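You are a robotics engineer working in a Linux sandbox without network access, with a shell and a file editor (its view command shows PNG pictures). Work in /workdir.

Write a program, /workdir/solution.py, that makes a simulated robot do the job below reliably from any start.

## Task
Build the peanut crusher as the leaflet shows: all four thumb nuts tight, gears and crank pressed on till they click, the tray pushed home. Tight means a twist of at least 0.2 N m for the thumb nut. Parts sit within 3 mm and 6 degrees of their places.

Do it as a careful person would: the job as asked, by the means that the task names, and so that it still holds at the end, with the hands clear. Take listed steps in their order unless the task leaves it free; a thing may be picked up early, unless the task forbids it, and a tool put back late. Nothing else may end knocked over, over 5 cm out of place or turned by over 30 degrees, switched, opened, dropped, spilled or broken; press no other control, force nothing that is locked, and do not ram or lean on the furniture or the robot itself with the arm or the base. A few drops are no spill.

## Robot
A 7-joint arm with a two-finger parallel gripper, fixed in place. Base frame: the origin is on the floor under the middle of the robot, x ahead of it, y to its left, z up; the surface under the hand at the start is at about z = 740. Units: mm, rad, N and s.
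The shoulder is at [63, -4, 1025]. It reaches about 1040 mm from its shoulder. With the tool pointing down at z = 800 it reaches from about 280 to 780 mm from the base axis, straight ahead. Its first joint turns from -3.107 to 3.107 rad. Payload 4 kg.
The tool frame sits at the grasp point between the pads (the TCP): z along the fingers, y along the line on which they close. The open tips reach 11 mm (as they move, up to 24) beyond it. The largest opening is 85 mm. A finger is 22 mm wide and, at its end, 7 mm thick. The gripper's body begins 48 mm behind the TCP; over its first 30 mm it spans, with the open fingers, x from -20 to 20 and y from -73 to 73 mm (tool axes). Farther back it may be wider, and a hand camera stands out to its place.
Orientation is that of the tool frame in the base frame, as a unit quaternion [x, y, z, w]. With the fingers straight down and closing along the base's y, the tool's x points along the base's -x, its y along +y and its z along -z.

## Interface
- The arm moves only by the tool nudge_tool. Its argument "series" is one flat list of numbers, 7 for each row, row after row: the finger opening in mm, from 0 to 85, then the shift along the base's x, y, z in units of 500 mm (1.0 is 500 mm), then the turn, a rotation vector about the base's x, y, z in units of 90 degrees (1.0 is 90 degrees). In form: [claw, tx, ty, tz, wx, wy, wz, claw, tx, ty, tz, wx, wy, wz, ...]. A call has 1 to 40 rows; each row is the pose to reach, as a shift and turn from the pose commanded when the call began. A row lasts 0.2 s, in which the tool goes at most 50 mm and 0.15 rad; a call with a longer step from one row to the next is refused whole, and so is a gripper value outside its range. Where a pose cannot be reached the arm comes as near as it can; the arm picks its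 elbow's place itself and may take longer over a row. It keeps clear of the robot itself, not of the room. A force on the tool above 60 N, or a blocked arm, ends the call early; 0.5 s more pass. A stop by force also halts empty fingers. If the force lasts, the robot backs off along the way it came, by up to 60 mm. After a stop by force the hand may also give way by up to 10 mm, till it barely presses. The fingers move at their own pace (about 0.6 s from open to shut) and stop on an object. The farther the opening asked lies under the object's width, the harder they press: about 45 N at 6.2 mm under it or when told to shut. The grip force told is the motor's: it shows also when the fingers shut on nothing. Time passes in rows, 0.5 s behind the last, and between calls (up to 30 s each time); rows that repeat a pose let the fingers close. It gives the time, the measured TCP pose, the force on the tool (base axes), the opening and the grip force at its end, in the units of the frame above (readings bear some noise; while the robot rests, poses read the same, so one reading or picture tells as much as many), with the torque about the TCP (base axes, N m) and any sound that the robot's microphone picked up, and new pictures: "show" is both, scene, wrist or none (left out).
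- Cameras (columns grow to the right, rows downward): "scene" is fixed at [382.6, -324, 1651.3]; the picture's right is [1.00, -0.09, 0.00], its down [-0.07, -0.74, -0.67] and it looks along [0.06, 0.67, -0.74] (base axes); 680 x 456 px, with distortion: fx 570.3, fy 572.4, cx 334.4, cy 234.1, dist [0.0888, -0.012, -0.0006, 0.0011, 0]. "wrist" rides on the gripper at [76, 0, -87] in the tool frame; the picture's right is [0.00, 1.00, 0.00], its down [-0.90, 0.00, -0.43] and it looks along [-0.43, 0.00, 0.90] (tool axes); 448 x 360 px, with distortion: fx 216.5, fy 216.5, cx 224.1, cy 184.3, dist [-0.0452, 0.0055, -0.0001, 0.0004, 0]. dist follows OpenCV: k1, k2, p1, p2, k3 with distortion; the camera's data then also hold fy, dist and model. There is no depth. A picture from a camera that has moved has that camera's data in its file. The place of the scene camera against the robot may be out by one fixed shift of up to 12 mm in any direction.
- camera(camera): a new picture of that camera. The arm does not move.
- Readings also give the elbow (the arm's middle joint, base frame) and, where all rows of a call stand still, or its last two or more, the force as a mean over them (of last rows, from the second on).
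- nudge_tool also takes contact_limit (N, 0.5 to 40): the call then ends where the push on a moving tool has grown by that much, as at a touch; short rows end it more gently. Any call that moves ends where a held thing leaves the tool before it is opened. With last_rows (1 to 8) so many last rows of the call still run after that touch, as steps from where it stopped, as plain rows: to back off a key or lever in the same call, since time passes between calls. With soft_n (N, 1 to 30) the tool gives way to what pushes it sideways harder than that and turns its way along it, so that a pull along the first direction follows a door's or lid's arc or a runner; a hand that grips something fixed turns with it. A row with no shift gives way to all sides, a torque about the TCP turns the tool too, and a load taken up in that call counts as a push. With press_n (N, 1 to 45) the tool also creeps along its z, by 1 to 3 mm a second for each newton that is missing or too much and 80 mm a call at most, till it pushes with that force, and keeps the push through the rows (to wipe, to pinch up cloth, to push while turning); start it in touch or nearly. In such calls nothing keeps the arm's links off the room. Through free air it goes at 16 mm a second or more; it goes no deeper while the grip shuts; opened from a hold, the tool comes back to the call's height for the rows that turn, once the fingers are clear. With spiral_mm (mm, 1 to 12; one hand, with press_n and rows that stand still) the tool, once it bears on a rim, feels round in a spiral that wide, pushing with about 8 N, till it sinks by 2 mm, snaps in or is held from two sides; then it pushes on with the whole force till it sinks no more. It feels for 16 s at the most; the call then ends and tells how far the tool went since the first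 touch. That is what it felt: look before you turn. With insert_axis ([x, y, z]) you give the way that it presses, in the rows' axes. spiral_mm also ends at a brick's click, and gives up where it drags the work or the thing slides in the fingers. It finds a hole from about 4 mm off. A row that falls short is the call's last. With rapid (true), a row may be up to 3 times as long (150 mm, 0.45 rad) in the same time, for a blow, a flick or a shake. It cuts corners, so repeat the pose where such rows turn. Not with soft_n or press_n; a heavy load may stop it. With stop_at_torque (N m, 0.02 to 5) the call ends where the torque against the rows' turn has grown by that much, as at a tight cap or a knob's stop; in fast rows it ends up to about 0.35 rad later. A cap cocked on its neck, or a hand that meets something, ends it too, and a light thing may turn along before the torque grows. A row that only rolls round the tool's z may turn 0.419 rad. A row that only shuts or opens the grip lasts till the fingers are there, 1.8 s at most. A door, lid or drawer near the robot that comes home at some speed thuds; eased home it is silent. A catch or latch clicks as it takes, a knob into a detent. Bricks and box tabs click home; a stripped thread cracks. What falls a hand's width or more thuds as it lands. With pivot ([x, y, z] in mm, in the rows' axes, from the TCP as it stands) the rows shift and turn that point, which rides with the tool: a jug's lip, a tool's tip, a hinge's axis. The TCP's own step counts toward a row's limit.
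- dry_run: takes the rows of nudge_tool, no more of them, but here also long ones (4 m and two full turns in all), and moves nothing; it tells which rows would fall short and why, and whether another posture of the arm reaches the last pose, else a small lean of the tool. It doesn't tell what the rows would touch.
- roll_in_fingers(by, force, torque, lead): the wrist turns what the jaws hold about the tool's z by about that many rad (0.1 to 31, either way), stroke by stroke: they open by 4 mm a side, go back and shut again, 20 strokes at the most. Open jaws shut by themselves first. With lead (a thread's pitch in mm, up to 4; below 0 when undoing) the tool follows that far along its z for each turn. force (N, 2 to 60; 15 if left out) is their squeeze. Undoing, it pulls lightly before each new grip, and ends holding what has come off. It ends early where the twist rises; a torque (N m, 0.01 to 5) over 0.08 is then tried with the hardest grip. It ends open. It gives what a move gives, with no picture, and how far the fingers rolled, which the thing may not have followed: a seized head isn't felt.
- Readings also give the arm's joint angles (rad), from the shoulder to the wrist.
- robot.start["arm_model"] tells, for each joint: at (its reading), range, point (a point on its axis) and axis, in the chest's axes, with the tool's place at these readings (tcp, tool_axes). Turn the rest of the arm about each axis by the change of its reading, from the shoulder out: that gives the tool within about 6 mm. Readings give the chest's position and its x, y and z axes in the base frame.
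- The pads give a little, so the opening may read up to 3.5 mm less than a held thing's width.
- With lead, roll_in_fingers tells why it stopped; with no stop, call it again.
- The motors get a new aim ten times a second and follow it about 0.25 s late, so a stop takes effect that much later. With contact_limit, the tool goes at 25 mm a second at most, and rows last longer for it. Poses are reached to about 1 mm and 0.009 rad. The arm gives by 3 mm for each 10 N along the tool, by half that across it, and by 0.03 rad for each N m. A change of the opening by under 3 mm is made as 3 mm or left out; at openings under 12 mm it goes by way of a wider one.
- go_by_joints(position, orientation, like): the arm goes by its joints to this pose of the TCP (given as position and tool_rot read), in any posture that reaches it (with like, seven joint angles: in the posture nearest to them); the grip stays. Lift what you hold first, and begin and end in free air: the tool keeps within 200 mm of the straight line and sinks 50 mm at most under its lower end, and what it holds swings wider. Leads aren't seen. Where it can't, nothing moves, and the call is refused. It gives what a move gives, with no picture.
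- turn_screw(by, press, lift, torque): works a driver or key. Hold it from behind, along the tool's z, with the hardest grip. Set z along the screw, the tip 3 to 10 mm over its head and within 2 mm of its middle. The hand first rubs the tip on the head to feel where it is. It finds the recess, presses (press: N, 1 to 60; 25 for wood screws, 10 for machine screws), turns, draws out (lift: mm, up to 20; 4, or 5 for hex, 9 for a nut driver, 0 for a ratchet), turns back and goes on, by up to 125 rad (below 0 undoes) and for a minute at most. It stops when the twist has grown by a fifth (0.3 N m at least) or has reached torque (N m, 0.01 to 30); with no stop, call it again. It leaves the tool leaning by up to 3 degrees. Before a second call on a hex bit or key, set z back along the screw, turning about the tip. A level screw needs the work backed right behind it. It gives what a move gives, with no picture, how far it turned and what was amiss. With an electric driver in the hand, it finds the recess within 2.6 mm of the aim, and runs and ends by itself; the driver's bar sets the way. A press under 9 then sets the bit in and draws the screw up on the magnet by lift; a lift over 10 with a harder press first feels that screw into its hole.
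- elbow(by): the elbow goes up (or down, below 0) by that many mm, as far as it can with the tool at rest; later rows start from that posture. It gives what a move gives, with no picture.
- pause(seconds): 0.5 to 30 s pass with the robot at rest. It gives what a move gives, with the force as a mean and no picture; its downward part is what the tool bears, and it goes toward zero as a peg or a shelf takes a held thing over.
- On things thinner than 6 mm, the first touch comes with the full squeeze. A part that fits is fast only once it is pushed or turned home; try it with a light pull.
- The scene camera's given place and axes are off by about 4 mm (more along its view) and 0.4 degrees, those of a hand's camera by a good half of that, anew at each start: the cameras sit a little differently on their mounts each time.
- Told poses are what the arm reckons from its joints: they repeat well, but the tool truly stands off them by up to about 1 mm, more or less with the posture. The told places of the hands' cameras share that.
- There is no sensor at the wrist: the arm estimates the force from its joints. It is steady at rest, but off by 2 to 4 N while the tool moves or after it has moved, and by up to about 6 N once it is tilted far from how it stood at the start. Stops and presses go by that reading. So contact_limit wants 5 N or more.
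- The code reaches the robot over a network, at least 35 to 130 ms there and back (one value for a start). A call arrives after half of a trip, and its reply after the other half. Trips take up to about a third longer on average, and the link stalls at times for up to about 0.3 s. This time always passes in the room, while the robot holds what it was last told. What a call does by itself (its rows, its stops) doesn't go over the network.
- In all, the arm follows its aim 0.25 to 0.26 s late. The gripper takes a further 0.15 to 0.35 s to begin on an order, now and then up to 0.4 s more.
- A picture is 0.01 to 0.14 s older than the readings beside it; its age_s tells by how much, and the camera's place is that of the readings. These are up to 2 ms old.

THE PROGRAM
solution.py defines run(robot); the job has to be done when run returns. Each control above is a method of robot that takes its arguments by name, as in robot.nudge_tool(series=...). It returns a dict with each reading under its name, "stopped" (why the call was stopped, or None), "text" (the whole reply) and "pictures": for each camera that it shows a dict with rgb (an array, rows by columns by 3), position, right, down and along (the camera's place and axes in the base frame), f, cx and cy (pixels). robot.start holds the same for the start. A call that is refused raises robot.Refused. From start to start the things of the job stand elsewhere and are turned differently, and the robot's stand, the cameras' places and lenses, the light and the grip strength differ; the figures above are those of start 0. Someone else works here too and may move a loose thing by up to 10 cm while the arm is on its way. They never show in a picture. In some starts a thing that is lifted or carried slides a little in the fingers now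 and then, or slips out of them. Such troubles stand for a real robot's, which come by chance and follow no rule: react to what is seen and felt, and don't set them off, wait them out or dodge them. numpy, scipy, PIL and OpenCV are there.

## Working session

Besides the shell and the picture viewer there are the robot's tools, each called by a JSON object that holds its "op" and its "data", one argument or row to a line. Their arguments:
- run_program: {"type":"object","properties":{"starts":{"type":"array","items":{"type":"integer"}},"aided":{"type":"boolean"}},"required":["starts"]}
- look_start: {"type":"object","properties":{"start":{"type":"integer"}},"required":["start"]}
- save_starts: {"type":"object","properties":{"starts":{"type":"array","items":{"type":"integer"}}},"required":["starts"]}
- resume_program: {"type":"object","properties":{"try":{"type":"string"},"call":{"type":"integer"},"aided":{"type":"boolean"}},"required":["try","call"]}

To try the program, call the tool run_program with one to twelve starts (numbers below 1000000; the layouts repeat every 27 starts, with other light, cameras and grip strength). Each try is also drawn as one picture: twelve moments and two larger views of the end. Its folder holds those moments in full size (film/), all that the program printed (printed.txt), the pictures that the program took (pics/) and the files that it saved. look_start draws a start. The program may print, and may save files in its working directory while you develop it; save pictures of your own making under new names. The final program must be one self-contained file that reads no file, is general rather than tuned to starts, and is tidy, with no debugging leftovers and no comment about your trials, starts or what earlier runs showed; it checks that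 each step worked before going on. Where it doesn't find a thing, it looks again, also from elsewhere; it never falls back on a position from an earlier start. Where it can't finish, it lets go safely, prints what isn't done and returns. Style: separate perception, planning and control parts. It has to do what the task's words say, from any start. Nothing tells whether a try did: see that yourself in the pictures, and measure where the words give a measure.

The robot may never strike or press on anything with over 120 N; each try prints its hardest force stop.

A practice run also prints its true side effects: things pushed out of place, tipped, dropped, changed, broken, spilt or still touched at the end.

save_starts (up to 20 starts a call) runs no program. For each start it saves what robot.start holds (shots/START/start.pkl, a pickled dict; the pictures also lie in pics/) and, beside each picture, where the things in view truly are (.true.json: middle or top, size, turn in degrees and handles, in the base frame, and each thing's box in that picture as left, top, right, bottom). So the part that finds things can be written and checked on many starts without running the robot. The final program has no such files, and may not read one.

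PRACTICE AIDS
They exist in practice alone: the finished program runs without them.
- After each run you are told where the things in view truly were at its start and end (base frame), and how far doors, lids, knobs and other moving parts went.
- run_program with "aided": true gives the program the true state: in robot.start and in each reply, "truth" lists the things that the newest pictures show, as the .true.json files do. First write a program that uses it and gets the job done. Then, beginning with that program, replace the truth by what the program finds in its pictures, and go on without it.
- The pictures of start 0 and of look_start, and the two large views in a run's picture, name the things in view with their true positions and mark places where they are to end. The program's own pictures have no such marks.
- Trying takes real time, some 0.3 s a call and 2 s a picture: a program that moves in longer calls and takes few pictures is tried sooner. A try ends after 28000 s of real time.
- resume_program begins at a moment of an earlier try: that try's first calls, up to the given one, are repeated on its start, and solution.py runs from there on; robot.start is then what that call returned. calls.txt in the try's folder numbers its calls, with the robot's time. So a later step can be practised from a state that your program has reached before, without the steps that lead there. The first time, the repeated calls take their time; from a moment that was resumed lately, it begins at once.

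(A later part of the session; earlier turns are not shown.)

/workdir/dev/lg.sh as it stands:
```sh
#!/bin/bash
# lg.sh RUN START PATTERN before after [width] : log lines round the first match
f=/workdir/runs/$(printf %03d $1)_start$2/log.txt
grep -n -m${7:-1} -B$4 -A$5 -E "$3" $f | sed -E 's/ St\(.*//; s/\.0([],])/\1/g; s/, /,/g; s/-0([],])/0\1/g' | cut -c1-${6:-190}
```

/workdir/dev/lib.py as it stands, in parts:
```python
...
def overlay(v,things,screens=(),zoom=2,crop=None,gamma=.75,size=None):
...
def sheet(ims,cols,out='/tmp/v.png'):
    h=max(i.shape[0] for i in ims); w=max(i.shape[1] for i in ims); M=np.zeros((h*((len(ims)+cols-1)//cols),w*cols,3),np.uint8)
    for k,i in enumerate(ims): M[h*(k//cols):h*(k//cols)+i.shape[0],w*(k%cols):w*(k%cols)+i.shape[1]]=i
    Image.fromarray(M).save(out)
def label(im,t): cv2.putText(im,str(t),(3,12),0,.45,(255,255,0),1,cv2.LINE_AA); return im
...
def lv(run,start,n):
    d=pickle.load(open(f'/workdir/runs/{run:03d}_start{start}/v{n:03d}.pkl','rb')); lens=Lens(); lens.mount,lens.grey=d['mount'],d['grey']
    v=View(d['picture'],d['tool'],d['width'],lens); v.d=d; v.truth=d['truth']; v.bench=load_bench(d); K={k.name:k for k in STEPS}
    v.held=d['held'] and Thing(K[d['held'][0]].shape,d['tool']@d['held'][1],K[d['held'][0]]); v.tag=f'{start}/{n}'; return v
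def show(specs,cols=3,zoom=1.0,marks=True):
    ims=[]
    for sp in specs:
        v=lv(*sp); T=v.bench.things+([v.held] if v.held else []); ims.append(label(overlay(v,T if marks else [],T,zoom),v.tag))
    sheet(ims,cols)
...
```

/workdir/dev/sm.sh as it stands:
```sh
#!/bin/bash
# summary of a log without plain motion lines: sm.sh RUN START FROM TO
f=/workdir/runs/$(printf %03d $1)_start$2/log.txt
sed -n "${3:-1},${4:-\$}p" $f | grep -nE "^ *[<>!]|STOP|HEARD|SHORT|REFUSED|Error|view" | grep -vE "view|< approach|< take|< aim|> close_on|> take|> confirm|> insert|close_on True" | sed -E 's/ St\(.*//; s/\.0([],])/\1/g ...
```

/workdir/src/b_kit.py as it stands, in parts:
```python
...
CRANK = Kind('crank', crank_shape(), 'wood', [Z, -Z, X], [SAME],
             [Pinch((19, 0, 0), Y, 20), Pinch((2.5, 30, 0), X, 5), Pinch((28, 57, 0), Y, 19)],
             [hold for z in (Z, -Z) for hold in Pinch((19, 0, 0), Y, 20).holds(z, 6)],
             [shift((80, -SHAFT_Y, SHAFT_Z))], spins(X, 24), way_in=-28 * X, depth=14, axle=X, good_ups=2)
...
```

```bash
cd /workdir/dev; ./lg.sh 31 156 "> fit hopper" 0 75 200
```

```text
629:> fit hopper [0,0,121,0,0,0]
630- > take hopper@[802,-93.7,740,120.3,0,0]
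631-   #361 t1376 4r o21 d[0,0,0] err[-0.2,-0.1,-0.3]  p[504.5,109.1,929.5] F[1.5,3.6,-1.7] w20.8 q[0.3,0.5,0.1,1.6,-0.1,1.1,-2]
632-   #362 t1377 2r o21 d[-0.1,-0.1,13.4] err[0,0.1,0.3]  p[504.5,109.2,943.5] F[1,3.2,-1.9] w20.8 q[0.3,0.5,0.1,1.6,-0.1,1.1,-2]
633-   #363 t1381 JOINTS err[-0.1,-0.4,-0.4] dq0.04  p[750.8,-99.9,898.6] F[-0.9,1.5,-2.1] w20.8 q[0,1,0,0.8,0.2,1.2,-1]
634-   view 65
635-   < sight [801.8,-93.5,740.2,120.7,0,0] (0.7s) q 0.78 moved [-0.2,0.2,0.2] TRUE [801,-95,780] yaw 121.0 err [0.8,1.5,0.7]
636-  < approach Move(hopper@[801.8,-93.5,740.2,120.7,0,0]
637-  > close_on hopper@[801.8,-93.5,740.2,120.7,0,0]
638-   #365 t1383 3r o21 d[5.1,-8.9,-38.4] err[-0.4,0.8,-0.1]  p[755.6,-107.7,860.5] F[-0.5,3.1,-0.6] w20.8 q[0,1,0,0.9,0.2,1.1,-1]
639-   #366 t1385 5r o21 d[4,-6.8,-29] err[0,-0.5,0] {'contact_limit': 10} p[759.9,-115.6,831.6] F[0.3,2.7,0.8] w20.8 q[-0.1,1,0,0.9,0.2,1.1,-1]
640-   #367 t1387 4r o0 d[0,0,0] err[0,-0.4,0.3]  p[759.9,-115.6,831.9] F[0.5,2.2,1] w2.9 q[-0.1,1,0,0.9,0.2,1.1,-1]
641-  < close_on True (0.0s) 
642-  #368 t1388 3r o0 d[0,0.2,29.9] err[-0.1,0.4,0]  p[759.8,-114.7,861.6] F[-2.5,1,-4] w2.9 q[-0.1,1,0,0.8,0.2,1.2,-1]
643- < take Move(hopper@[801.8,-93.5,740.2,120.7,0,0]
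644- > insert
645-  #369 t1393 22r o0 d[-170.3,302.4,128.6] err[0.1,0,-0.1]  p[589.7,187.3,990.1] F[2.4,2.5,-2.2] w3.2 q[-0.2,0.7,-0.8,1.3,0.3,1.2,0.8]
646-  #370 t1394 2r o0 d[0,0,-9.8] err[-0.4,-0.3,-0.2]  p[589.2,187,980.2] F[0.1,3.7,-1.7] w3.2 q[-0.2,0.7,-0.8,1.3,0.3,1.1,0.8]
647-   view 66
648-   < track_grip [-20.5,-47.4,85.1,179.9,14.8,179.6] (0.2s) q 0.53 slid [0.99,-0.27,-4.12] [0.4,0.2,0]
649-   < track_frame [543.9,200.6,739.8,-104.6,0,0] (7.1s) q 0.53 TRUE [545,200,805] yaw -104.0 err [-1,0.6,0.3]
650-  < aim
651-  #372 t1403 3r o0 d[-0.8,-0.6,-18.3] err[3.6,0,6]  p[592.3,186.7,968] F[3.2,2.1,8.1] w3.2 q[-0.2,0.7,-0.8,1.3,0.3,1.1,0.8]
652-  #373 t1405 7r o0 d[-3.6,0,-22.5] err[5.1,-0.7,21.4] {'contact_limit': 8} p[593.8,186,966.9] F[0.7,3.7,1.8] w3.5 q[-0.2,0.7,-0.7,1.4,0.3,1.1,0.8] STOP stopped in row 4: the force on the tool chan
653-  #374 t1414 3r o0 d[0,0,0] err[27.9,-8.9,-38.2] {'press_n': 11,'spiral_mm': 4} p[621.7,177.1,928.7] F[1.9,4.3,8.6] w5.6 q[-0.2,0.7,-0.7,1.3,0.3,1,0.8]
654-  #375 t1416 4r o21 d[0,0,0] err[-0.3,-0.3,0.3]  p[621.4,176.8,929] F[-0.3,4.5,-0.9] w20.8 q[-0.2,0.7,-0.7,1.3,0.3,1,0.8]
655-  #376 t1418 5r o21 d[-8.2,-15.1,68.2] err[-2,0.4,-6.3]  p[611.4,162.3,990.6] F[1.2,2.6,-0.3] w20.8 q[-0.2,0.7,-0.7,1.3,0.3,1.1,0.8]
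656- > confirm hopper@[580.9,190.3,838.9,-107.2,-1,2.5]
657-  view 67
658-  < track_frame None (8.1s) 
659- ! confirm Setback the frame is not where it was
660-! fit Setback the frame is not where it was
661-> search_frame
662- #378 t1428 5r o21 d[-8.1,-15,67.9] err[-0.5,-0.2,-0.8]  p[602.8,147.1,1057.7] F[-0.2,3.6,-0.7] w20.8 q[-0.2,0.6,-0.7,1.2,0.2,1.3,0.9]
663- #379 t1430 4r o85 d[0,0,0] err[0,0,-0.3]  p[603.2,147.3,1058] F[0.7,4.1,-1.6] w85.1 q[-0.2,0.6,-0.7,1.2,0.2,1.3,0.9]
664- #380 t1433 JOINTS err[0.1,-0.1,0] dq0.09  p[512.1,258.2,1016.5] F[1.6,2.3,-1.2] w85.1 q[0.5,0.5,-0.1,1.2,0,1.4,1.6]
665- view 68
666- #382 t1442 JOINTS err[0.1,0,-0.3] dq0.09  p[576,142.9,1016.2] F[-0.2,2.8,-0.9] w85.1 q[0.3,0.6,0.1,1.2,0,1.4,-1.3]
667- view 69
668- #384 t1470 JOINTS err[0.3,0.4,-0.3] dq0.05  p[601.5,-221,1041.3] F[0.7,4.7,-0.6] w85.1 q[-0.7,0.6,0,1.1,-0.5,1.4,2]
669- view 70
670- #386 t1472 JOINTS err[-0.3,0.8,0.6] dq0.03  p[641.9,-52.7,1042.2] F[-0.8,2.2,-0.6] w85.1 q[-0.4,0.6,0,1.1,-0.5,1.4,2]
671- view 71
672- #388 t1474 JOINTS err[-0.1,-0.3,-0.1] dq0.01  p[630.2,128.8,1041.5] F[0,4.2,-1.1] w85.1 q[0,0.6,0,1.1,-0.5,1.4,2]
673- view 72
674- #390 t1475 JOINTS err[0,0.5,-0.2] dq0.02  p[562.5,299.5,1041.4] F[0,3.8,-0.7] w85.1 q[0.3,0.6,0,1.1,-0.5,1.4,2]
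675- view 73
676- #392 t1477 JOINTS err[-0.5,0.1,0] dq0.01  p[445,439.7,1041.6] F[0.3,1.5,-1.2] w85.1 q[0.6,0.6,0,1.1,-0.5,1.4,2]
677- view 74
678- #394 t1498 JOINTS err[-0.6,-0.2,0.1] dq0.07  p[251,333.9,1041.7] F[1.4,5.1,-0.6] w85.1 q[0.6,0.2,-0.1,1.8,-0.5,1.2,2.3]
679- view 75
680- #396 t1500 JOINTS err[0.2,0.4,0.1] dq0.01  p[345.7,258.9,1041.7] F[-0.2,3.4,-1.2] w85.1 q[0.3,0.2,0,1.8,-0.5,1.2,2.3]
681- view 76
682- #398 t1502 JOINTS err[0,-0.2,-0.1] dq0.01  p[411.4,157.5,1041.5] F[-0.1,5.6,-1.4] w85.1 q[0,0.2,0,1.8,-0.5,1.2,2.3]
683- view 77
684- #400 t1504 JOINTS err[0.2,-0.4,0.3] dq0.01  p[443.1,41,1041.9] F[-0.4,5.6,-0.1] w85.1 q[-0.3,0.2,0,1.8,-0.5,1.2,2.3]
685- view 78
686- #402 t1506 JOINTS err[-0.4,-0.4,-0.3] dq0.01  p[436.5,-79.4,1041.3] F[3.1,4.6,-2.1] w85.1 q[-0.6,0.2,0,1.8,-0.5,1.2,2.3]
687- view 79
688- #404 t1508 JOINTS err[0,-0.4,-0.3] dq0.02  p[394.1,-192,1041.3] F[0.2,5.3,0.5] w85.1 q[-0.9,0.2,0,1.8,-0.5,1.2,2.3]
689- view 80
690- #406 t1529 JOINTS err[0.4,0.4,0.6] dq0.01  p[520,-292.1,1042.2] F[1.5,5.1,-1.8] w85.1 q[-0.8,0.5,0,1.3,-0.5,1.3,2.1]
691- view 81
692- #408 t1530 JOINTS err[0.2,0.1,-0.2] dq0.03  p[573.8,-181.5,1041.4] F[0.2,2,1.2] w85.1 q[-0.6,0.5,0,1.3,-0.5,1.3,2.1]
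693- view 82
694- #410 t1533 JOINTS err[0.2,-0.7,0.1] dq0.04  p[603.3,-43.2,1041.7] F[-0.4,2.8,-1.1] w85.1 q[-0.4,0.5,0,1.3,-0.5,1.3,2.1]
695- view 83
696- #412 t1534 JOINTS err[0,0.1,0.2] dq0.01  p[595.6,99.6,1041.8] F[0.9,4.2,-2.2] w85.1 q[-0.1,0.5,0,1.3,-0.5,1.3,2.1]
697- view 84
698- #414 t1536 JOINTS err[-0.2,-0.9,-0.3] dq0.01  p[551.4,233.9,1041.3] F[-0.6,2.3,-1.4] w85.1 q[0.2,0.5,0,1.3,-0.5,1.3,2.1]
699- view 85
700- #416 t1538 JOINTS err[-0.7,-0.4,-0.1] dq0.04  p[473.4,353.6,1041.5] F[0,3.2,-2.4] w85.1 q[0.4,0.5,0,1.3,-0.5,1.3,2]
701- view 86
702- #418 t1539 JOINTS err[-0.4,-0.4,-0.1] dq0.04  p[367.9,448.7,1041.5] F[-0.7,2.3,-0.1] w85.1 q[0.7,0.5,0,1.3,-0.5,1.3,2.1]
703- view 87
704-! search_frame Impasse can't find the frame
```

```bash
cd /workdir/dev; ./lg.sh 31 158 "> fit crank" 0 62 200
```

```text
572:> fit crank [80,-18.7,101,0,0,0]
573- > take crank@[669.7,-72.2,750.3,-15.8,0,0]
574-   #329 t1266 4r o38 d[0,0,0] err[-0.1,-0.2,-0.3]  p[612.3,78.2,839.7] F[0.8,-3,1.7] w38.4 q[-0.6,1.4,-0.4,1.2,-1,1.5,0.4]
575-   #330 t1267 3r o38 d[-0.1,-0.2,41] err[0.3,-0.2,0.1]  p[612.6,78,881] F[1.8,-4.5,1] w38.4 q[-0.6,1.3,-0.4,1.3,-1,1.5,0.4]
576-   #331 t1270 JOINTS err[0.4,-0.4,0.2] dq0.08  p[647.5,-40.6,833] F[0.9,-0.4,-0.1] w38.4 q[-0.2,1,0,1,-0.2,1.3,-0.1]
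577-   #332 t1271 JOINTS err[0.4,0.6,0.3] dq0.01  p[688.4,-76.7,839] F[-0.2,-1.1,-0.4] w38.4 q[-0.1,1,0,1,0,1.2,-0.2]
578-   view 61
579-   < sight [671.4,-70.8,750.3,-16.7,0,0] (0.9s) q 0.56 moved [2,0.9,0] 
580-  < approach Move(crank@[671.4,-70.8,750.3,-16.7,0,0]
581-  > close_on crank@[671.4,-70.8,750.3,-16.7,0,0]
582-   #334 t1273 3r o38 d[1.6,1,-40.1] err[-0.1,-0.6,0.2]  p[689.5,-76.8,798.9] F[0.5,-1.3,1.2] w38.4 q[-0.1,1,0,1,0,1.1,-0.2]
583-   #335 t1275 5r o38 d[0,0.1,-30] err[-0.1,-0.5,-0.4] {'contact_limit': 10} p[689.5,-76.7,768.3] F[0.4,-1,0.2] w38.4 q[-0.1,1,0,1.1,0,1,-0.2]
584-   #336 t1277 4r o13 d[0,0,0] err[0,-0.3,0.1]  p[689.6,-76.6,768.7] F[0.7,-0.9,0.8] w19.9 q[-0.1,1,0,1.1,0,1,-0.2]
585-  < close_on True (0.0s) 
586-  #337 t1279 4r o13 d[0,0.2,30.1] err[0.1,0.6,0.7]  p[689.7,-75.6,799.4] F[-0.3,-0.3,-1.9] w19.9 q[-0.1,1,0,1,0,1.1,-0.2]
587- < take Move(crank@[671.4,-70.8,750.3,-16.7,0,0]
588- > insert
589-  #338 t1282 13r o13 d[-109.5,201.1,92.5] err[0,-0.4,0.5]  p[580.1,124.6,891.8] F[0.5,0,-0.4] w19.9 q[0.4,0.7,0.4,1.4,-0.3,1.1,-1.7]
590-  #339 t1283 3r o13 d[0,0.1,-32.1] err[0.1,0.6,-0.3]  p[580.2,125.6,859] F[-0.6,-0.8,-0.6] w19.9 q[0.4,0.7,0.4,1.5,-0.3,1,-1.7]
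591-   view 62
592-   < track_grip [-19.8,0,18.4,-0.2,0,-178.8] (0.3s) q 0.68 slid [-0.74,0,0.01] [1.2,0,-0.2]
593-   < track_frame [607.5,250.4,739.4,-93.9,0,0] (0.6s) q 0.40 TRUE [609,250,805] yaw -94.0 err [-1.5,0.4,-0.1]
594-  < aim
595-  #341 t1286 2r o13 d[1,8.9,-0.6] err[-0.2,0.1,0.3]  p[580.9,134.2,859] F[-0.4,-1.3,-0.5] w19.9 q[0.4,0.7,0.4,1.4,-0.3,1,-1.7]
596-  #342 t1288 7r o13 d[1.5,20.9,0] err[0.4,-1.4,1.1] {'contact_limit': 8} p[582.9,153.6,859.8] F[0.5,-3.4,1.9] w19.9 q[0.5,0.8,0.4,1.4,-0.3,1.1,-1.7]
597-  view 63
598-  < track_grip [-20.2,-0.1,18.4,0.4,0,-180] (0.3s) q 0.64 slid [-0.34,-0.07,-0.01] [-1.1,0,0.5]
599-  #344 t1290 4r o38 d[0,0,0] err[0.2,0.9,-1]  p[583.1,154.5,858.8] F[-0.1,-0.1,1.5] w38.0 q[0.5,0.8,0.4,1.4,-0.3,1.1,-1.7]
600-  #345 t1292 5r o38 d[1.6,0.9,69.2] err[-0.6,1.4,-1.8]  p[583.9,156,927] F[1,0.9,-0.1] w38.0 q[0.5,0.7,0.4,1.3,-0.3,1.2,-1.7]
601- > confirm crank@[584.1,173.7,841.4,-94.7,-0.2,-1.1]
602-  view 64
603-  < track_frame [608.6,252.2,740.2,-93.9,-0.1,0] (1.2s) q 0.60 TRUE [609,250,805] yaw -94.0 err [-0.4,2.3,0.7]
604-  < seat_in_view None (0.3s) 
605-  #347 t1296 4r o85 d[0,0,0] err[0,0,0.1]  p[583.9,156,927.1] F[1,0.9,-0.1] w85.3 q[0.5,0.7,0.4,1.3,-0.3,1.2,-1.7]
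606-  #348 t1298 2r o85 d[0,0,4.3] err[0.6,0.2,0]  p[584.5,156.2,931.4] F[0.1,-0.5,0.2] w85.3 q[0.5,0.7,0.4,1.3,-0.3,1.2,-1.7]
607-  #349 t1307 JOINTS err[0.1,-0.2,-0.1] dq0.07  p[611.9,156.6,934.9] F[-0.5,-1.1,0.4] w85.3 q[0.2,0.7,-0.1,1.2,0,1.3,1.3]
608-  view 65
609-  < track_frame [608.1,252.6,740,-93.8,0,0] (1.3s) q 0.64 TRUE [609,250,805] yaw -94.0 err [-0.8,2.6,0.5]
610-  < seat_in_view None (0.3s) 
611-  #351 t1317 JOINTS err[-0.3,0.1,-0.3] dq0.08  p[614.5,137.4,934.3] F[-0.6,-1.4,0] w85.3 q[0.3,0.7,0.1,1.2,-0.1,1.2,-1.3]
612-  view 66
613-  < track_frame [608.4,252.5,740.5,-94,0,0] (1.1s) q 0.67 TRUE [609,250,805] yaw -94.0 err [-0.6,2.6,1]
614-  < seat_in_view None (0.3s) 
615- ! confirm Setback the crank is not at its seat
616-! fit Setback the crank is not at its seat
617-> search crank
618- #353 t1320 2r o85 d[-0.3,0.1,-0.2] err[0,-0.1,-0.1]  p[614.5,137.3,934.2] F[-0.6,-1.3,0] w85.3 q[0.3,0.7,0.1,1.2,-0.1,1.2,-1.3]
619- #354 t1328 JOINTS err[-0.3,0,-0.9] dq0.08  p[611,213,950] F[-0.3,-0.9,0.9] w85.3 q[0.3,0.7,-0.1,1.1,0.1,1.3,1.2]
620- view 67
621- #356 t1336 JOINTS err[-0.1,0.2,-0.3] dq0.09  p[642.8,89,950.6] F[0.4,-0.7,-1.1] w85.3 q[0.2,0.7,0,1.1,0,1.3,-1.2]
622- view 68
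623- < find_parts [crank@[588.9,154.7,750,-62.3,0,0],crank@[807.9,9.1,753.5,115.6,0,180],crank@[752.1,115.3,753.5,-65.1,0,0]] (7.2s) 
624- #358 t1347 JOINTS err[-0.2,0.7,-0.3] dq0.22  p[606.4,210.4,950.2] F[-1,-2.5,1.1] w85.3 q[0.6,0.5,0.5,1.7,-0.9,0.7,-1.2]
625- #359 t1348 JOINTS err[-0.1,-0.1,-0.6] dq0.40  p[575.5,125.5,918.2] F[-2.4,-0.9,-0.7] w85.3 q[0.8,0.5,0.8,2,-1.1,0.5,-1.3]
626- #360 t1350 5r o85 d[0,0,-91.8] err[0.1,-0.3,-0.8]  p[575.7,125.3,826] F[-1,-2.2,0.9] w85.3 q[0.7,0.6,0.6,2.1,-1.8,0.4,-0.7]
627- view 69
628- #362 t1352 5r o85 d[0.1,-0.2,92] err[0.1,0.4,0.4]  p[575.8,125.7,919.1] F[-0.8,-2.2,-0.2] w85.3 q[0.8,0.5,0.8,2,-1.1,0.5,-1.3]
629- #363 t1353 JOINTS err[0.2,-0.1,-0.8] dq0.55  p[578.5,125.7,920.5] F[-1,-3.1,0.5] w85.3 q[0.8,0.5,0.8,2,-1,0.4,-1.1]
630- #364 t1356 JOINTS err[0,-0.1,0.1] dq0.21  p[579.9,123.5,842] F[-0.6,-1.2,-0.5] w85.3 q[0.7,0.6,0.6,2.1,-1.6,0.3,-0.3]
631- #365 t1357 2r o85 d[0,0,-12.9] err[0.2,0.1,-0.3]  p[580.1,123.7,828.7] F[-1.1,-1,0.7] w85.3 q[0.6,0.6,0.6,2.1,-1.7,0.4,-0.2]
632- view 70
633- < locate_fallen [0.44,[589.6,152.7,761.1,-64,14.9,0.9]] (20.0s) 
634-> fit crank [80,-18.7,101,0,0,0]
```

```bash
cd /workdir/dev; python3 - <<'EOF'
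exec(open('lib.py').read())
show([(31,156,66),(31,156,67),(31,156,68),(31,156,69)],2,1.6)
os.system('cp /tmp/v.png /tmp/v1.png')
ims=[]
for n in (61,62,63,64,69,70):
    v=lv(31,158,n); T=v.bench.things+([v.held] if v.held else []); ims.append(label(overlay(v,[t for t in T if t.kind is CRANK],T,1.3),v.tag))
sheet(ims,3)
EOF
```

```text
(no output)
```

View /tmp/v1.png

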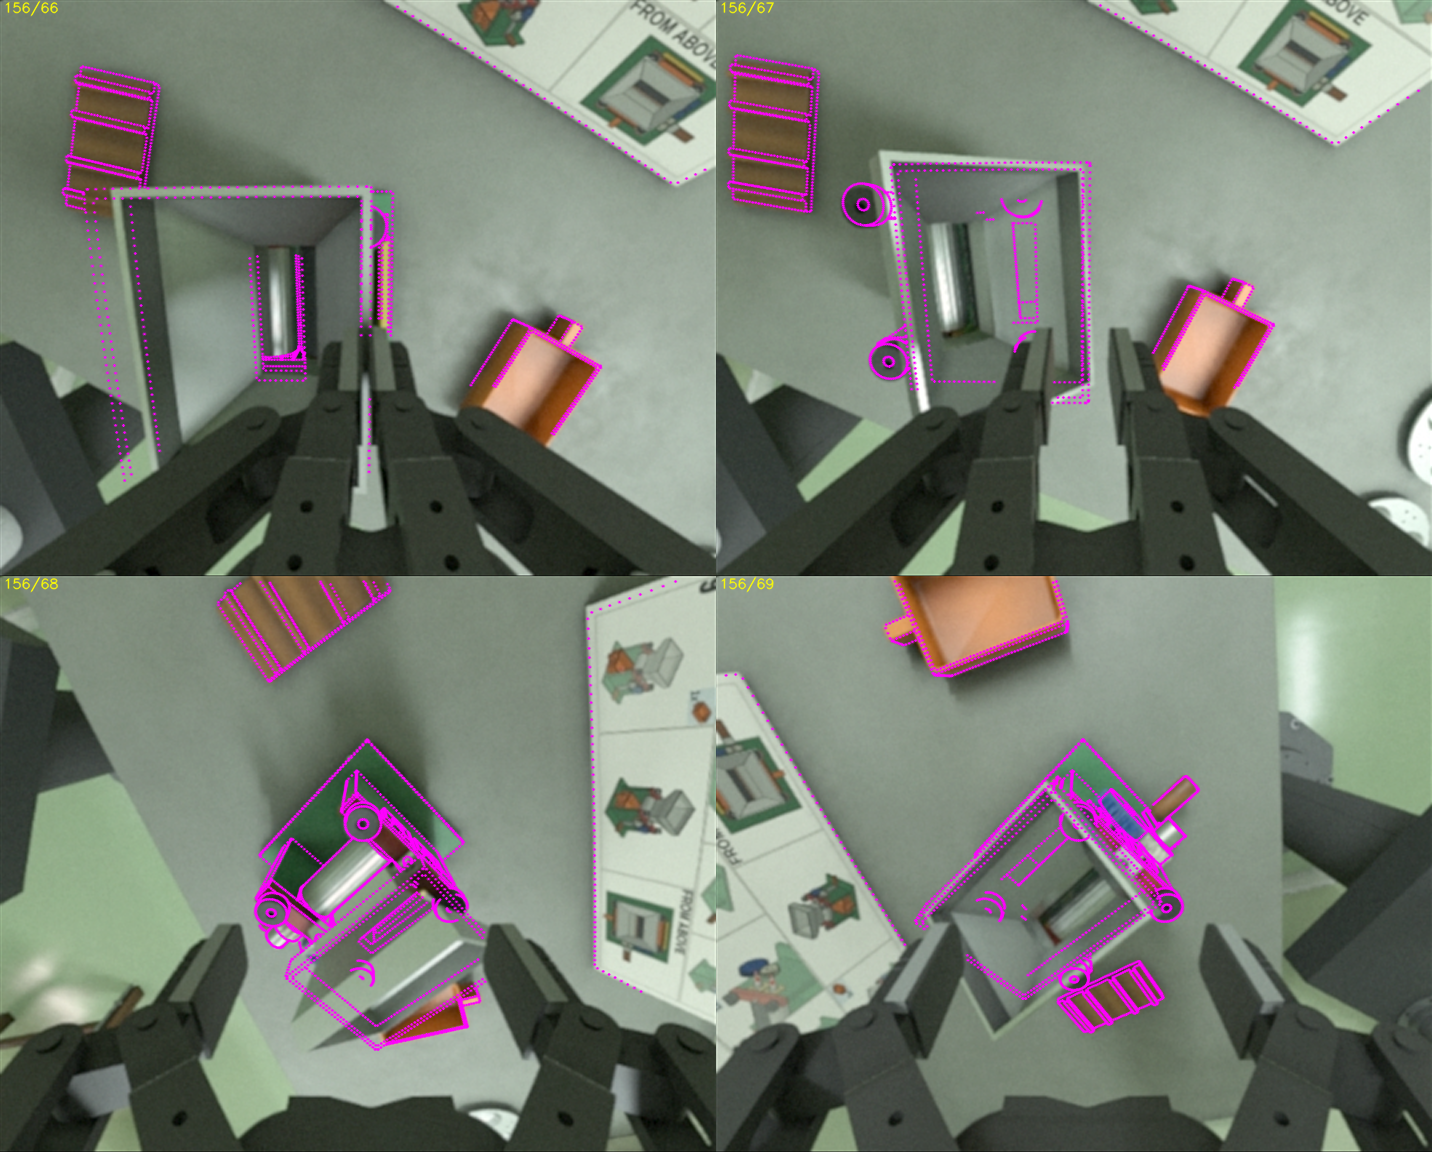

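View /tmp/v.png

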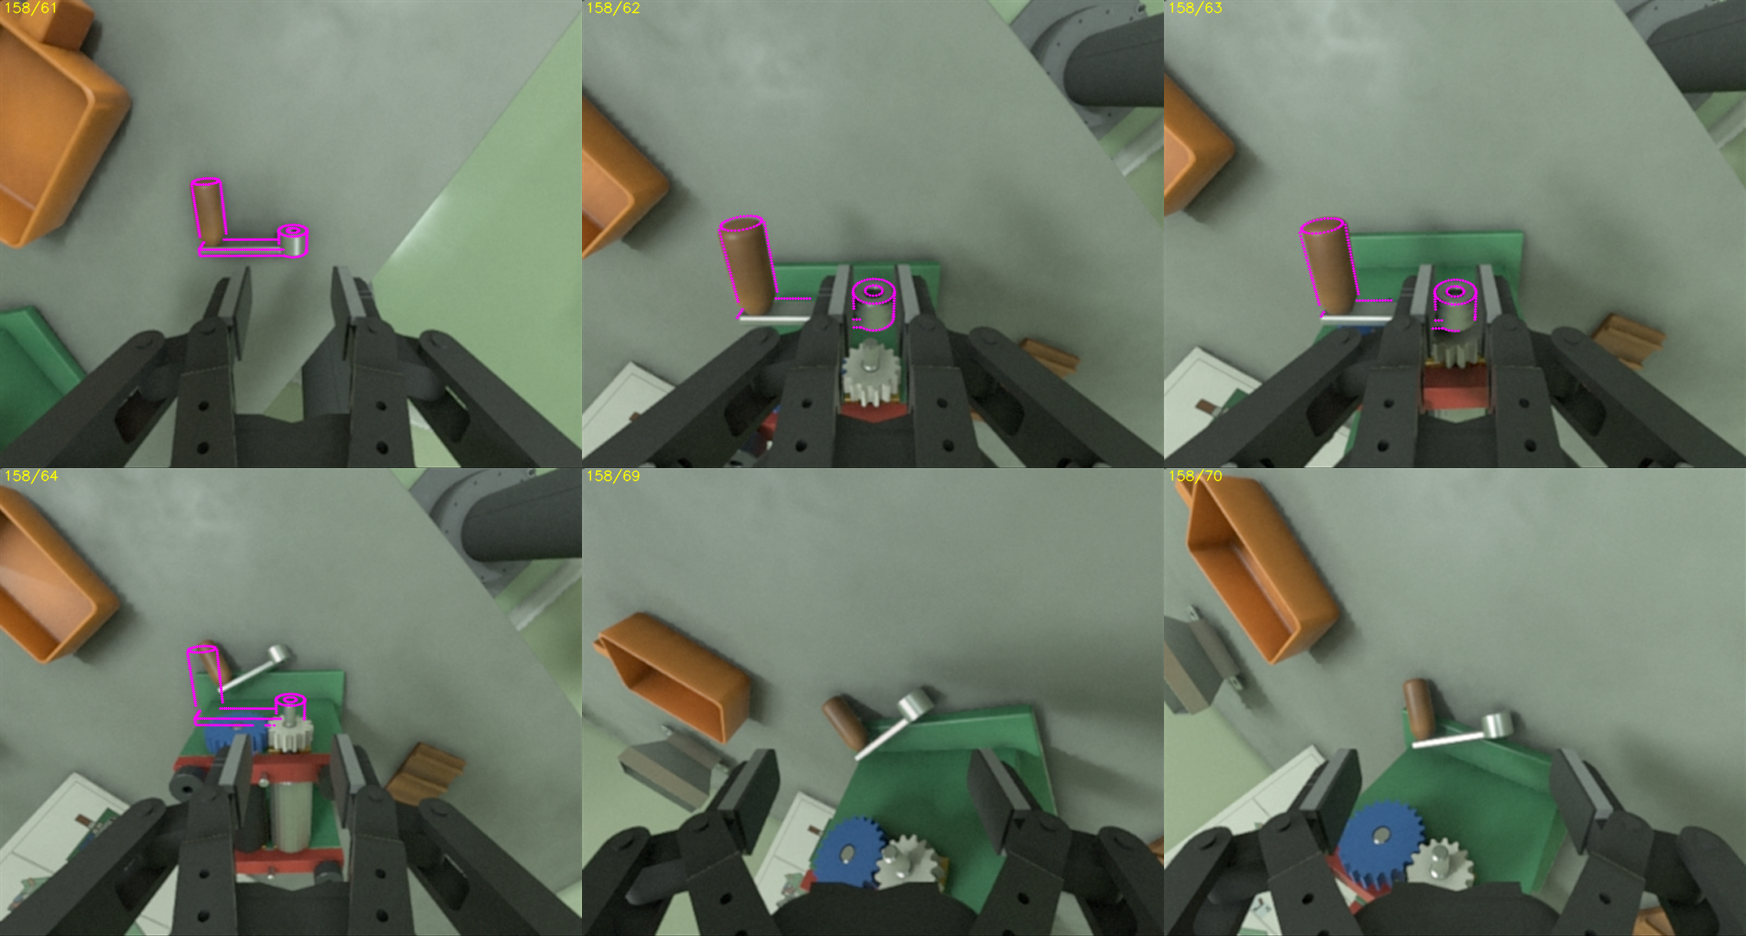

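```bash
cd /workdir/dev; ./sm.sh 31 158 634 '$' 175 | head -70; echo; ./lg.sh 31 152 "hopper does not go in" 12 1 190; echo; ./lg.sh 31 149 "frame is not where" 10 12 170 | grep -v JOINTS
```

```text
1:> fit crank [80,-18.7,101,0,0,0]
11: < sight [591.1,147.5,761,-57.8,14.9,0.9] q 0.57 moved [2.3,-1.3,-0.1] 
19: < close_on False 
20: ! take Setback the crank was missed
21:! fit Setback the crank was missed
22:> search crank
31: < find_parts [crank@[586.4,154.5,750,-61.8,0,0],crank@[760.6,34.5,750,38.6,0,180],crank@[782.5,135.8,753.4,-50.4,0,180]] 
41: < locate_fallen [0.47,[589,153.8,759.5,-64.2,14.4,1.6]] 
42:> fit crank [80,-18.7,101,0,0,0]
43: > set_aside crank@[589,153.8,759.5,-64.2,14.4,1.6]
44: < plan_shift Move(crank@[589,153.8,759.5,-64.2,14.4,1.6]
46: < plan_shift Move(crank@[589,153.8,759.5,-64.2,14.4,1.6]
54: < sight [589.2,147.7,759.5,-57.2,14.4,1.6] q 0.60 moved [1.1,-1.6,0.1] 
55: < plan_shift Move(crank@[589.2,147.7,759.5,-57.2,14.4,1.6]
63: < close_on False 
64: ! take Setback the crank was missed
65: ! set_aside Setback the crank was missed
66:! fit Setback the crank was missed
67:> search crank
76: < find_parts [crank@[586,154.4,750,-61.2,0,0],crank@[753,48.5,753.5,32.8,0,-180],crank@[740.4,100.4,743.5,-142.5,-90,83.6]] 
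86: < locate_fallen [0.51,[590.7,155.4,761.2,-64.2,17.2,0.4]] 
87:> fit crank [80,-18.7,101,0,0,0]
97: < sight [588.3,147.3,761.2,-56.1,17.2,0.4] q 0.58 moved [-1.4,-2.9,0] 
105: < close_on False 
106: ! take Setback the crank was missed
107:! fit Setback the crank was missed
108:> search crank
116: < find_parts [crank@[583.3,155.4,750.1,-62.6,0,0],crank@[753.2,48.3,753.5,32.6,0,180],crank@[784.7,136.2,749.9,-57,0,-180]] 
126: < locate_fallen [0.48,[586.8,153.1,764.3,-64,17.7,-1.2]] 
127:> fit crank [80,-18.7,101,0,0,0]
137: < sight [587.3,145.3,764.1,-56.2,17.7,-1.2] q 0.58 moved [1.4,-2.8,-0.2] 
145: < close_on False 
146: ! take Setback the crank was missed
147:! fit Setback the crank was missed
148:> search crank
156: < find_parts [crank@[585.3,156.8,750,-62.4,0,0],crank@[784.1,135.9,750.1,-56.9,0,180],crank@[801.9,17.3,750,118.3,0,-180]] 
166: < locate_fallen [0.44,[587.8,156.9,762,-67.4,16.6,-0.3]] 
167:> fit crank [80,-18.7,101,0,0,0]
177: < sight [586.3,147.3,761.9,-57.1,16.5,-0.3] q 0.55 moved [0,-3.2,-0.1] 
185: < close_on False 
186: ! take Setback the crank was missed
187:! fit Setback the crank was missed
188:> search crank
197: < find_parts [crank@[580.4,154.1,750,-62.6,0,0],crank@[808.8,9.4,753.5,118,0,-180],crank@[726.6,109.4,753.4,-59.6,0,0]] 
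203: < locate_fallen [0.57,[583,155.5,749.9,-62.8,0,0]] 
204:> fit crank [80,-18.7,101,0,0,0]
205: > set_aside crank@[583,155.5,749.9,-62.8,0,0]
206: < plan_shift Move(crank@[583,155.5,749.9,-62.8,0,0]
208: < plan_shift Move(crank@[583,155.5,749.9,-62.8,0,0]
216: < sight [583.4,154,749.8,-62.5,0,0] q 0.54 moved [0.4,-1.2,-0.1] 
217: < plan_shift Move(crank@[583.4,154,749.8,-62.5,0,0]
225: < close_on False 
226: ! take Setback the crank was missed
227: ! set_aside Setback the crank was missed
228:! fit Setback the crank was missed
229:> search crank
237: < find_parts [crank@[578.7,160.6,750,-70,0,0],crank@[779.8,133.8,749.8,-55.9,0,180],crank@[806.8,19.1,750.2,119.6,0,180]] 
243: < locate_fallen [0.54,[582.5,161.2,749.9,-68.5,0,0]] 
244:> fit crank [80,-18.7,101,0,0,0]
245: > set_aside crank@[582.5,161.2,749.9,-68.5,0,0]
246: < plan_shift Move(crank@[582.5,161.2,749.9,-68.5,0,0]
248: < plan_shift Move(crank@[582.5,161.2,749.9,-68.5,0,0]
257: < sight [580.4,159.1,749.8,-69.3,0,0] q 0.56 moved [-2.3,-2.5,0] 
258: < plan_shift Move(crank@[580.4,159.1,749.8,-69.3,0,0]
267: > put_down
268: #546 t1892 6r o13 d[-0.2,-0.2,127.9] err[0.2,-0.1,-56.7] p[590.6,131.8,867] F[1.6,-1.8,0.3] w12.0 STOP r 3: the held thing left the tool; the commanded pose is now t
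269: ! put_down Setback a part slipped out of the fingers
270: ! set_aside Setback a part slipped out of the fingers
271:! fit Setback a part slipped out of the fingers
272:> search crank

691- < take Move(hopper@[513.8,380,739.9,-177.8,0,0]
692- > insert
693-  #394 t1486 17r o0 d[46.9,-135,130.1] err[0.1,-0.2,-0.1]  p[562.6,197.8,989.4] F[-0.6,0.3,-3.4] w2.9 q[0.4,0.6,0,1.2,0,1.3,1]
694-  #395 t1487 2r o0 d[0,0,-11.1] err[-0.4,-0.2,0]  p[562.1,197.8,978.4] F[1.4,-2,-0.6] w2.9 q[0.4,0.6,0,1.2,0,1.3,1]
695-   view 73
696-   < track_grip [-0.2,47.1,88.5,-0.2,0.2,-179.8] (0.2s) q 0.72 slid [0.28,-0.03,-1.05] [0.2,0.2,-0.2]
697-   < track_frame [609.9,190.2,740.4,-99,0.1,0] (1.1s) q 0.64 TRUE [609,190,805] yaw -99.0 err [0.9,0.1,0.9]
698-  < aim
699-  #397 t1491 3r o0 d[0.8,0,-15.2] err[0,0.2,0.1]  p[563.2,198.1,963.3] F[-0.3,-1,0.6] w2.9 q[0.4,0.6,0,1.3,0,1.3,1]
700-  #398 t1492 6r o0 d[0,0,-16.5] err[-0.2,0.1,9.3] {'contact_limit': 8} p[563,198,956] F[-0.2,-1.1,3] w2.9 q[0.4,0.6,0,1.3,0,1.2,1] STOP stopped in row 6: the force on the tool changed by
701-  #399 t1510 3r o0 d[0,0,0] err[-3.7,0.6,-2.2] {'press_n': 11,'spiral_mm': 4} p[559.3,198.6,953.8] F[-1.7,-4.1,6.6] w3.3 q[0.4,0.6,0,1.3,0,1.2,1]
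702-  #400 t1511 3r o0 d[0,0,17.4] err[-0.8,0.7,-4.9]  p[558.5,199.3,966.3] F[-0.2,-3,0.3] w2.9 q[0.4,0.6,0,1.3,0,1.2,1]
703: ! insert Setback the hopper does not go in
704-! fit Setback the hopper does not go in

687-   #391 t1449 4r o13 d[0,0,0] err[-0.1,-0.2,-0.1]  p[688.8,-47.8,768.2] F[2.1,0.4,0.7] w20.0 q[-0.1,1,0,1.1,0,1,0.2]
688-  < close_on True (0.0s) 
689-  #392 t1451 4r o13 d[0,0.1,30.1] err[-0.1,0.5,-0.1]  p[688.8,-47,798.2] F[0.8,-1,-1.3] w20.0 q[-0.1,1,0,1.1,0,1.1,0.2]
690- < take Move(crank@[707.6,-44.3,750,-170.1,0,0]
691- > insert
692-  #393 t1453 11r o13 d[-115.9,118.4,110.3] err[-0.2,-0.3,0.2]  p[572.8,70.7,908.8] F[0.4,0.2,-1.7] w20.0 q[0,0.6,-0.3,1.4,0.2,1.1,1]
693-  #394 t1454 3r o13 d[0,0.1,-49.3] err[0,0.7,-0.1]  p[573,71.7,859.2] F[-0.5,-1.4,-0.9] w20.0 q[0,0.7,-0.3,1.5,0.2,1,0.9]
694-   view 72
695-   < track_grip [18.4,0,18.2,179.8,0.1,-179.4] (0.4s) q 0.64 slid [-0.77,-0.04,0] [-0.6,-0.1,-0.2]
696-   < track_frame None (7.1s) 
697:  ! aim Setback the frame is not where it was
698- ! insert Setback the frame is not where it was
699-! fit Setback the frame is not where it was
700-> put_down
701- #396 t1464 6r o13 d[0,0.6,134.3] err[-0.4,-0.1,0.8]  p[572.6,71.6,994.4] F[1.2,0,-3.9] w20.0 q[-0.1,0.6,-0.3,1.3,0.2,1.3,1]
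702- #397 t1467 11r o13 d[116,-119.2,-2.5] err[-0.2,0.1,-0.4]  p[688.7,-47.4,990.8] F[0.7,1.1,-1.8] w20.0 q[-0.1,0.8,0,0.7,0,1.6,0.2]
703- #398 t1469 8r o13 d[0,0,-192.8] err[-0.3,-0.1,0.2]  p[688.6,-47.6,798.5] F[0.9,-1.3,1] w20.0 q[-0.1,1,0,1.1,0,1.1,0.2]
704- view 73
705- < track_grip [19.8,0,18.2,179.9,0,-178.6] (0.3s) q 0.57 slid [1.47,0.09,0] [-0.8,0,0.1]
706- #400 t1472 8r o13 d[-0.7,-0.5,-34.2] err[1,0.1,3.5] {'contact_limit': 6} p[689.1,-48,767.7] F[-0.8,0.5,3.8] w20.0 q[-0.1,1,-0.1,1.1,0,1,0.2]
707- #401 t1474 4r o38 d[0,0,0] err[0.1,0,0]  p[689.2,-48,767.7] F[0.6,0.7,-0.6] w38.0 q[-0.1,1,-0.1,1.1,0,1,0.2]
708- #402 t1475 5r o38 d[0.2,-1.5,70] err[-0.6,-0.3,-3.4]  p[688.7,-49.8,834.3] F[0.5,-0.1,-0.5] w38.0 q[-0.1,1,-0.1,1,0,1.2,0.2]
709-> search_frame
```

```bash
cd /workdir/dev; for s in 151 152 155; do ./lg.sh 31 $s "was missed" 12 0 170 | grep -v JOINTS | sed -E 's/ q\[[^]]*\]//'; echo; done;  ./lg.sh 31 153 "did not take" 16 0 190 | sed -E 's/ q\[[^]]*\]//'; ./lg.sh 31 154 "has slid" 4 0 190 | sed -E 's/ q\[[^]]*\]//'
```

```text
436-   view 51
437-   < sight [364.7,628.4,740,-1.3,0,0] (0.2s) q 0.78 moved [-1.9,-0.6,0] TRUE [364,628,747] yaw -29.0 err [0.7,0.4,0.5]
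438-  < approach Move(thumb nut@[364.7,628.4,740,-1.3,0,0]
439-  > close_on thumb nut@[364.7,628.4,740,-1.3,0,0]
440-   #248 t696 3r o42 d[-1.9,-0.7,-40] err[-0.1,-0.7,-0.6]  p[364.6,627.7,797.6] F[-0.1,-1.1,-0.1] w42.6
441-   #249 t698 5r o42 d[0,0.2,-29.9] err[-0.1,0.1,-0.1] {'contact_limit': 10} p[364.6,628.5,768.1] F[-0.4,-0.3,-1] w42.6
442-   #250 t700 4r o17 d[0,0,0] err[-0.1,0.1,0.1]  p[364.6,628.5,768.2] F[-0.5,-0.3,-0.8] w17.1
443-   #251 t702 4r o42 d[0,0,0] err[0,0.1,0]  p[364.6,628.5,768.2] F[-0.4,-0.5,-0.8] w42.6
444-   #252 t703 5r o42 d[-0.1,-0.3,70] err[0,0,0.2]  p[364.6,628.2,838.4] F[0.1,-1.2,-1.3] w42.6
445-  < close_on False (0.0s) 
446: ! take Setback the thumb nut was missed

73-   view 12
74-   < sight [408.3,497.8,740.3,87.9,0,0] (0.5s) q 0.61 moved [0.4,0.1,0.2] TRUE [409,498,752] yaw 88.0 err [-0.7,-0.2,0.3]
75-  < approach Move(bearing block@[408.3,497.8,740.3,87.9,0,0]
76-  > close_on bearing block@[408.3,497.8,740.3,87.9,0,0]
77-   #48 t111 3r o38 d[0.6,0.1,-39.9] err[0.4,-0.3,-0.6]  p[408.7,497.5,798] F[-2,0.6,1] w38.1
78-   #49 t113 5r o38 d[-0.1,0.1,-29.9] err[0.4,0.4,0.3] {'contact_limit': 10} p[408.7,498.2,768.9] F[0.5,-1.4,2.8] w38.1
79-   #50 t115 4r o14 d[0,0,0] err[0.3,0.3,0.2]  p[408.6,498.2,768.8] F[0.6,-1.4,2.8] w14.1
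80-   #51 t117 4r o39 d[0,0,0] err[0.2,0.2,0.1]  p[408.6,498.2,768.8] F[0.5,-1.4,2.7] w38.7
81-   #52 t118 5r o39 d[0.3,0.2,70.1] err[-0.4,0,0.4]  p[408.3,498.2,839.2] F[1.3,-0.9,2.2] w38.7
82-  < close_on False (0.0s) 
83: ! take Setback the bearing block was missed

132-   view 17
133-   < sight [336.9,413,740.4,106.2,0,0] (0.5s) q 0.72 moved [0.3,0.7,0] TRUE [336,413,752] yaw 106.0 err [0.9,0,0.4]
134-  < approach Move(bearing block@[336.9,413,740.4,106.2,0,0]
135-  > close_on bearing block@[336.9,413,740.4,106.2,0,0]
136-   #80 t183 3r o39 d[0.4,0.7,-39.9] err[0.4,-0.1,0.9]  p[337.2,412.9,799.6] F[1.3,-1.1,1.2] w39.5
137-   #81 t185 5r o39 d[-0.1,0,-30.2] err[-0.1,0.3,0] {'contact_limit': 10} p[336.7,413.3,768.7] F[0,0.8,3.1] w39.5
138-   #82 t187 4r o14 d[0,0,0] err[-0.2,0.2,-0.1]  p[336.6,413.3,768.6] F[-0.2,0.9,3] w14.4
139-   #83 t189 4r o39 d[0,0,0] err[-0.2,0.2,0]  p[336.6,413.3,768.6] F[0,0.9,3.1] w39.5
140-   #84 t190 5r o39 d[-0.1,0.1,70] err[0,0,0.3]  p[336.6,413.3,838.9] F[-0.5,-0.9,0.1] w39.1
141-  < close_on False (0.0s) 
142: ! take Setback the bearing block was missed

426-  #239 t966 4r o17 d[0.1,0.1,30] err[0.4,0.1,0.2]  p[350.2,42,798.4] F[-2.2,0.5,0.4] w24.8
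427- < take Move(thumb nut@[349.8,41.9,740.1,1.2,0,0]
428- > insert
429-  #240 t970 16r o17 d[163.9,-347.3,123.9] err[-0.1,-0.3,-0.5]  p[513.7,-305.7,921.6] F[-2.8,-0.3,-0.6] w24.8
430-  #241 t971 2r o17 d[0,0.1,-10.9] err[-0.4,0.2,-0.3]  p[513.4,-305.2,910.8] F[-1.6,-0.1,1] w24.8
431-   view 46
432-   < track_grip [0.5,0.4,28.1,90,-0.1,179.4] (0.1s) q 0.77 slid [0.35,0.44,-0.53] [0.1,-0.6,0]
433-   < track_frame [483.1,-368.8,740.7,-159.7,0,-0.1] (0.9s) q 0.77 TRUE [484,-367,805] yaw -160.0 err [-0.9,-1.8,1.2]
434-  < aim
435-  #243 t974 2r o17 d[-0.1,-0.2,-7.2] err[-0.1,0.2,0.3]  p[513.5,-305.3,904.1] F[-2.5,0.1,1.1] w24.8
436-  #244 t975 5r o17 d[0,0,-14.1] err[0.2,0.6,9.3] {'contact_limit': 6} p[513.8,-304.9,899.1] F[-3,-0.4,-2.8] w24.8 STOP stopped in row 3: the force on the t
437-  > tighten
438-   #245 t997 roll_in_fingers3.316 {'by': 31,'lead': 1.1,'torque': 0.3} p[513.4,-304,902.9] F[-1.3,0,0.4] w0.0 HEARD thud STOP the grip shut on nothing
439-   #246 t999 roll_in_fingers0.0 {'by': 31,'lead': 1.1,'torque': 0.3} p[513.4,-304,902.9] F[-1.4,-0.1,0.4] w0.0 STOP the jaws are shut,and hold nothing
440-   #247 t1001 4r o42 d[0,0,0] err[0.1,0,0]  p[513.5,-304,902.9] F[-1.5,0.1,0.5] w42.5
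441-   #248 t1002 5r o42 d[-0.1,0.2,70] err[-0.3,0.2,-0.3]  p[513,-303.6,972.6] F[-1.1,-0.6,0.4] w42.5
442:  ! tighten Setback the thumb nut did not take on its stud
470-  #266 t1174 4r o21 d[-0.1,0,-72.8] err[-0.2,0.7,-0.5]  p[497.9,135.1,840.5] F[-2.9,1.4,1] w28.0
471-   view 49
472-   < track_grip [-1.4,0.2,20,95.9,-0.2,-179.5] (0.4s) q 0.70 slid [-1.33,0.2,0.1] [0.2,0.5,5.9]
473-   < track_frame [593.4,228.8,739.9,-127.2,0,-0.2] (0.9s) q 0.76 TRUE [594,228,805] yaw -127.0 err [-0.4,0.7,0.4]
474:  ! aim Setback the small white gear has slid in the fingers
```

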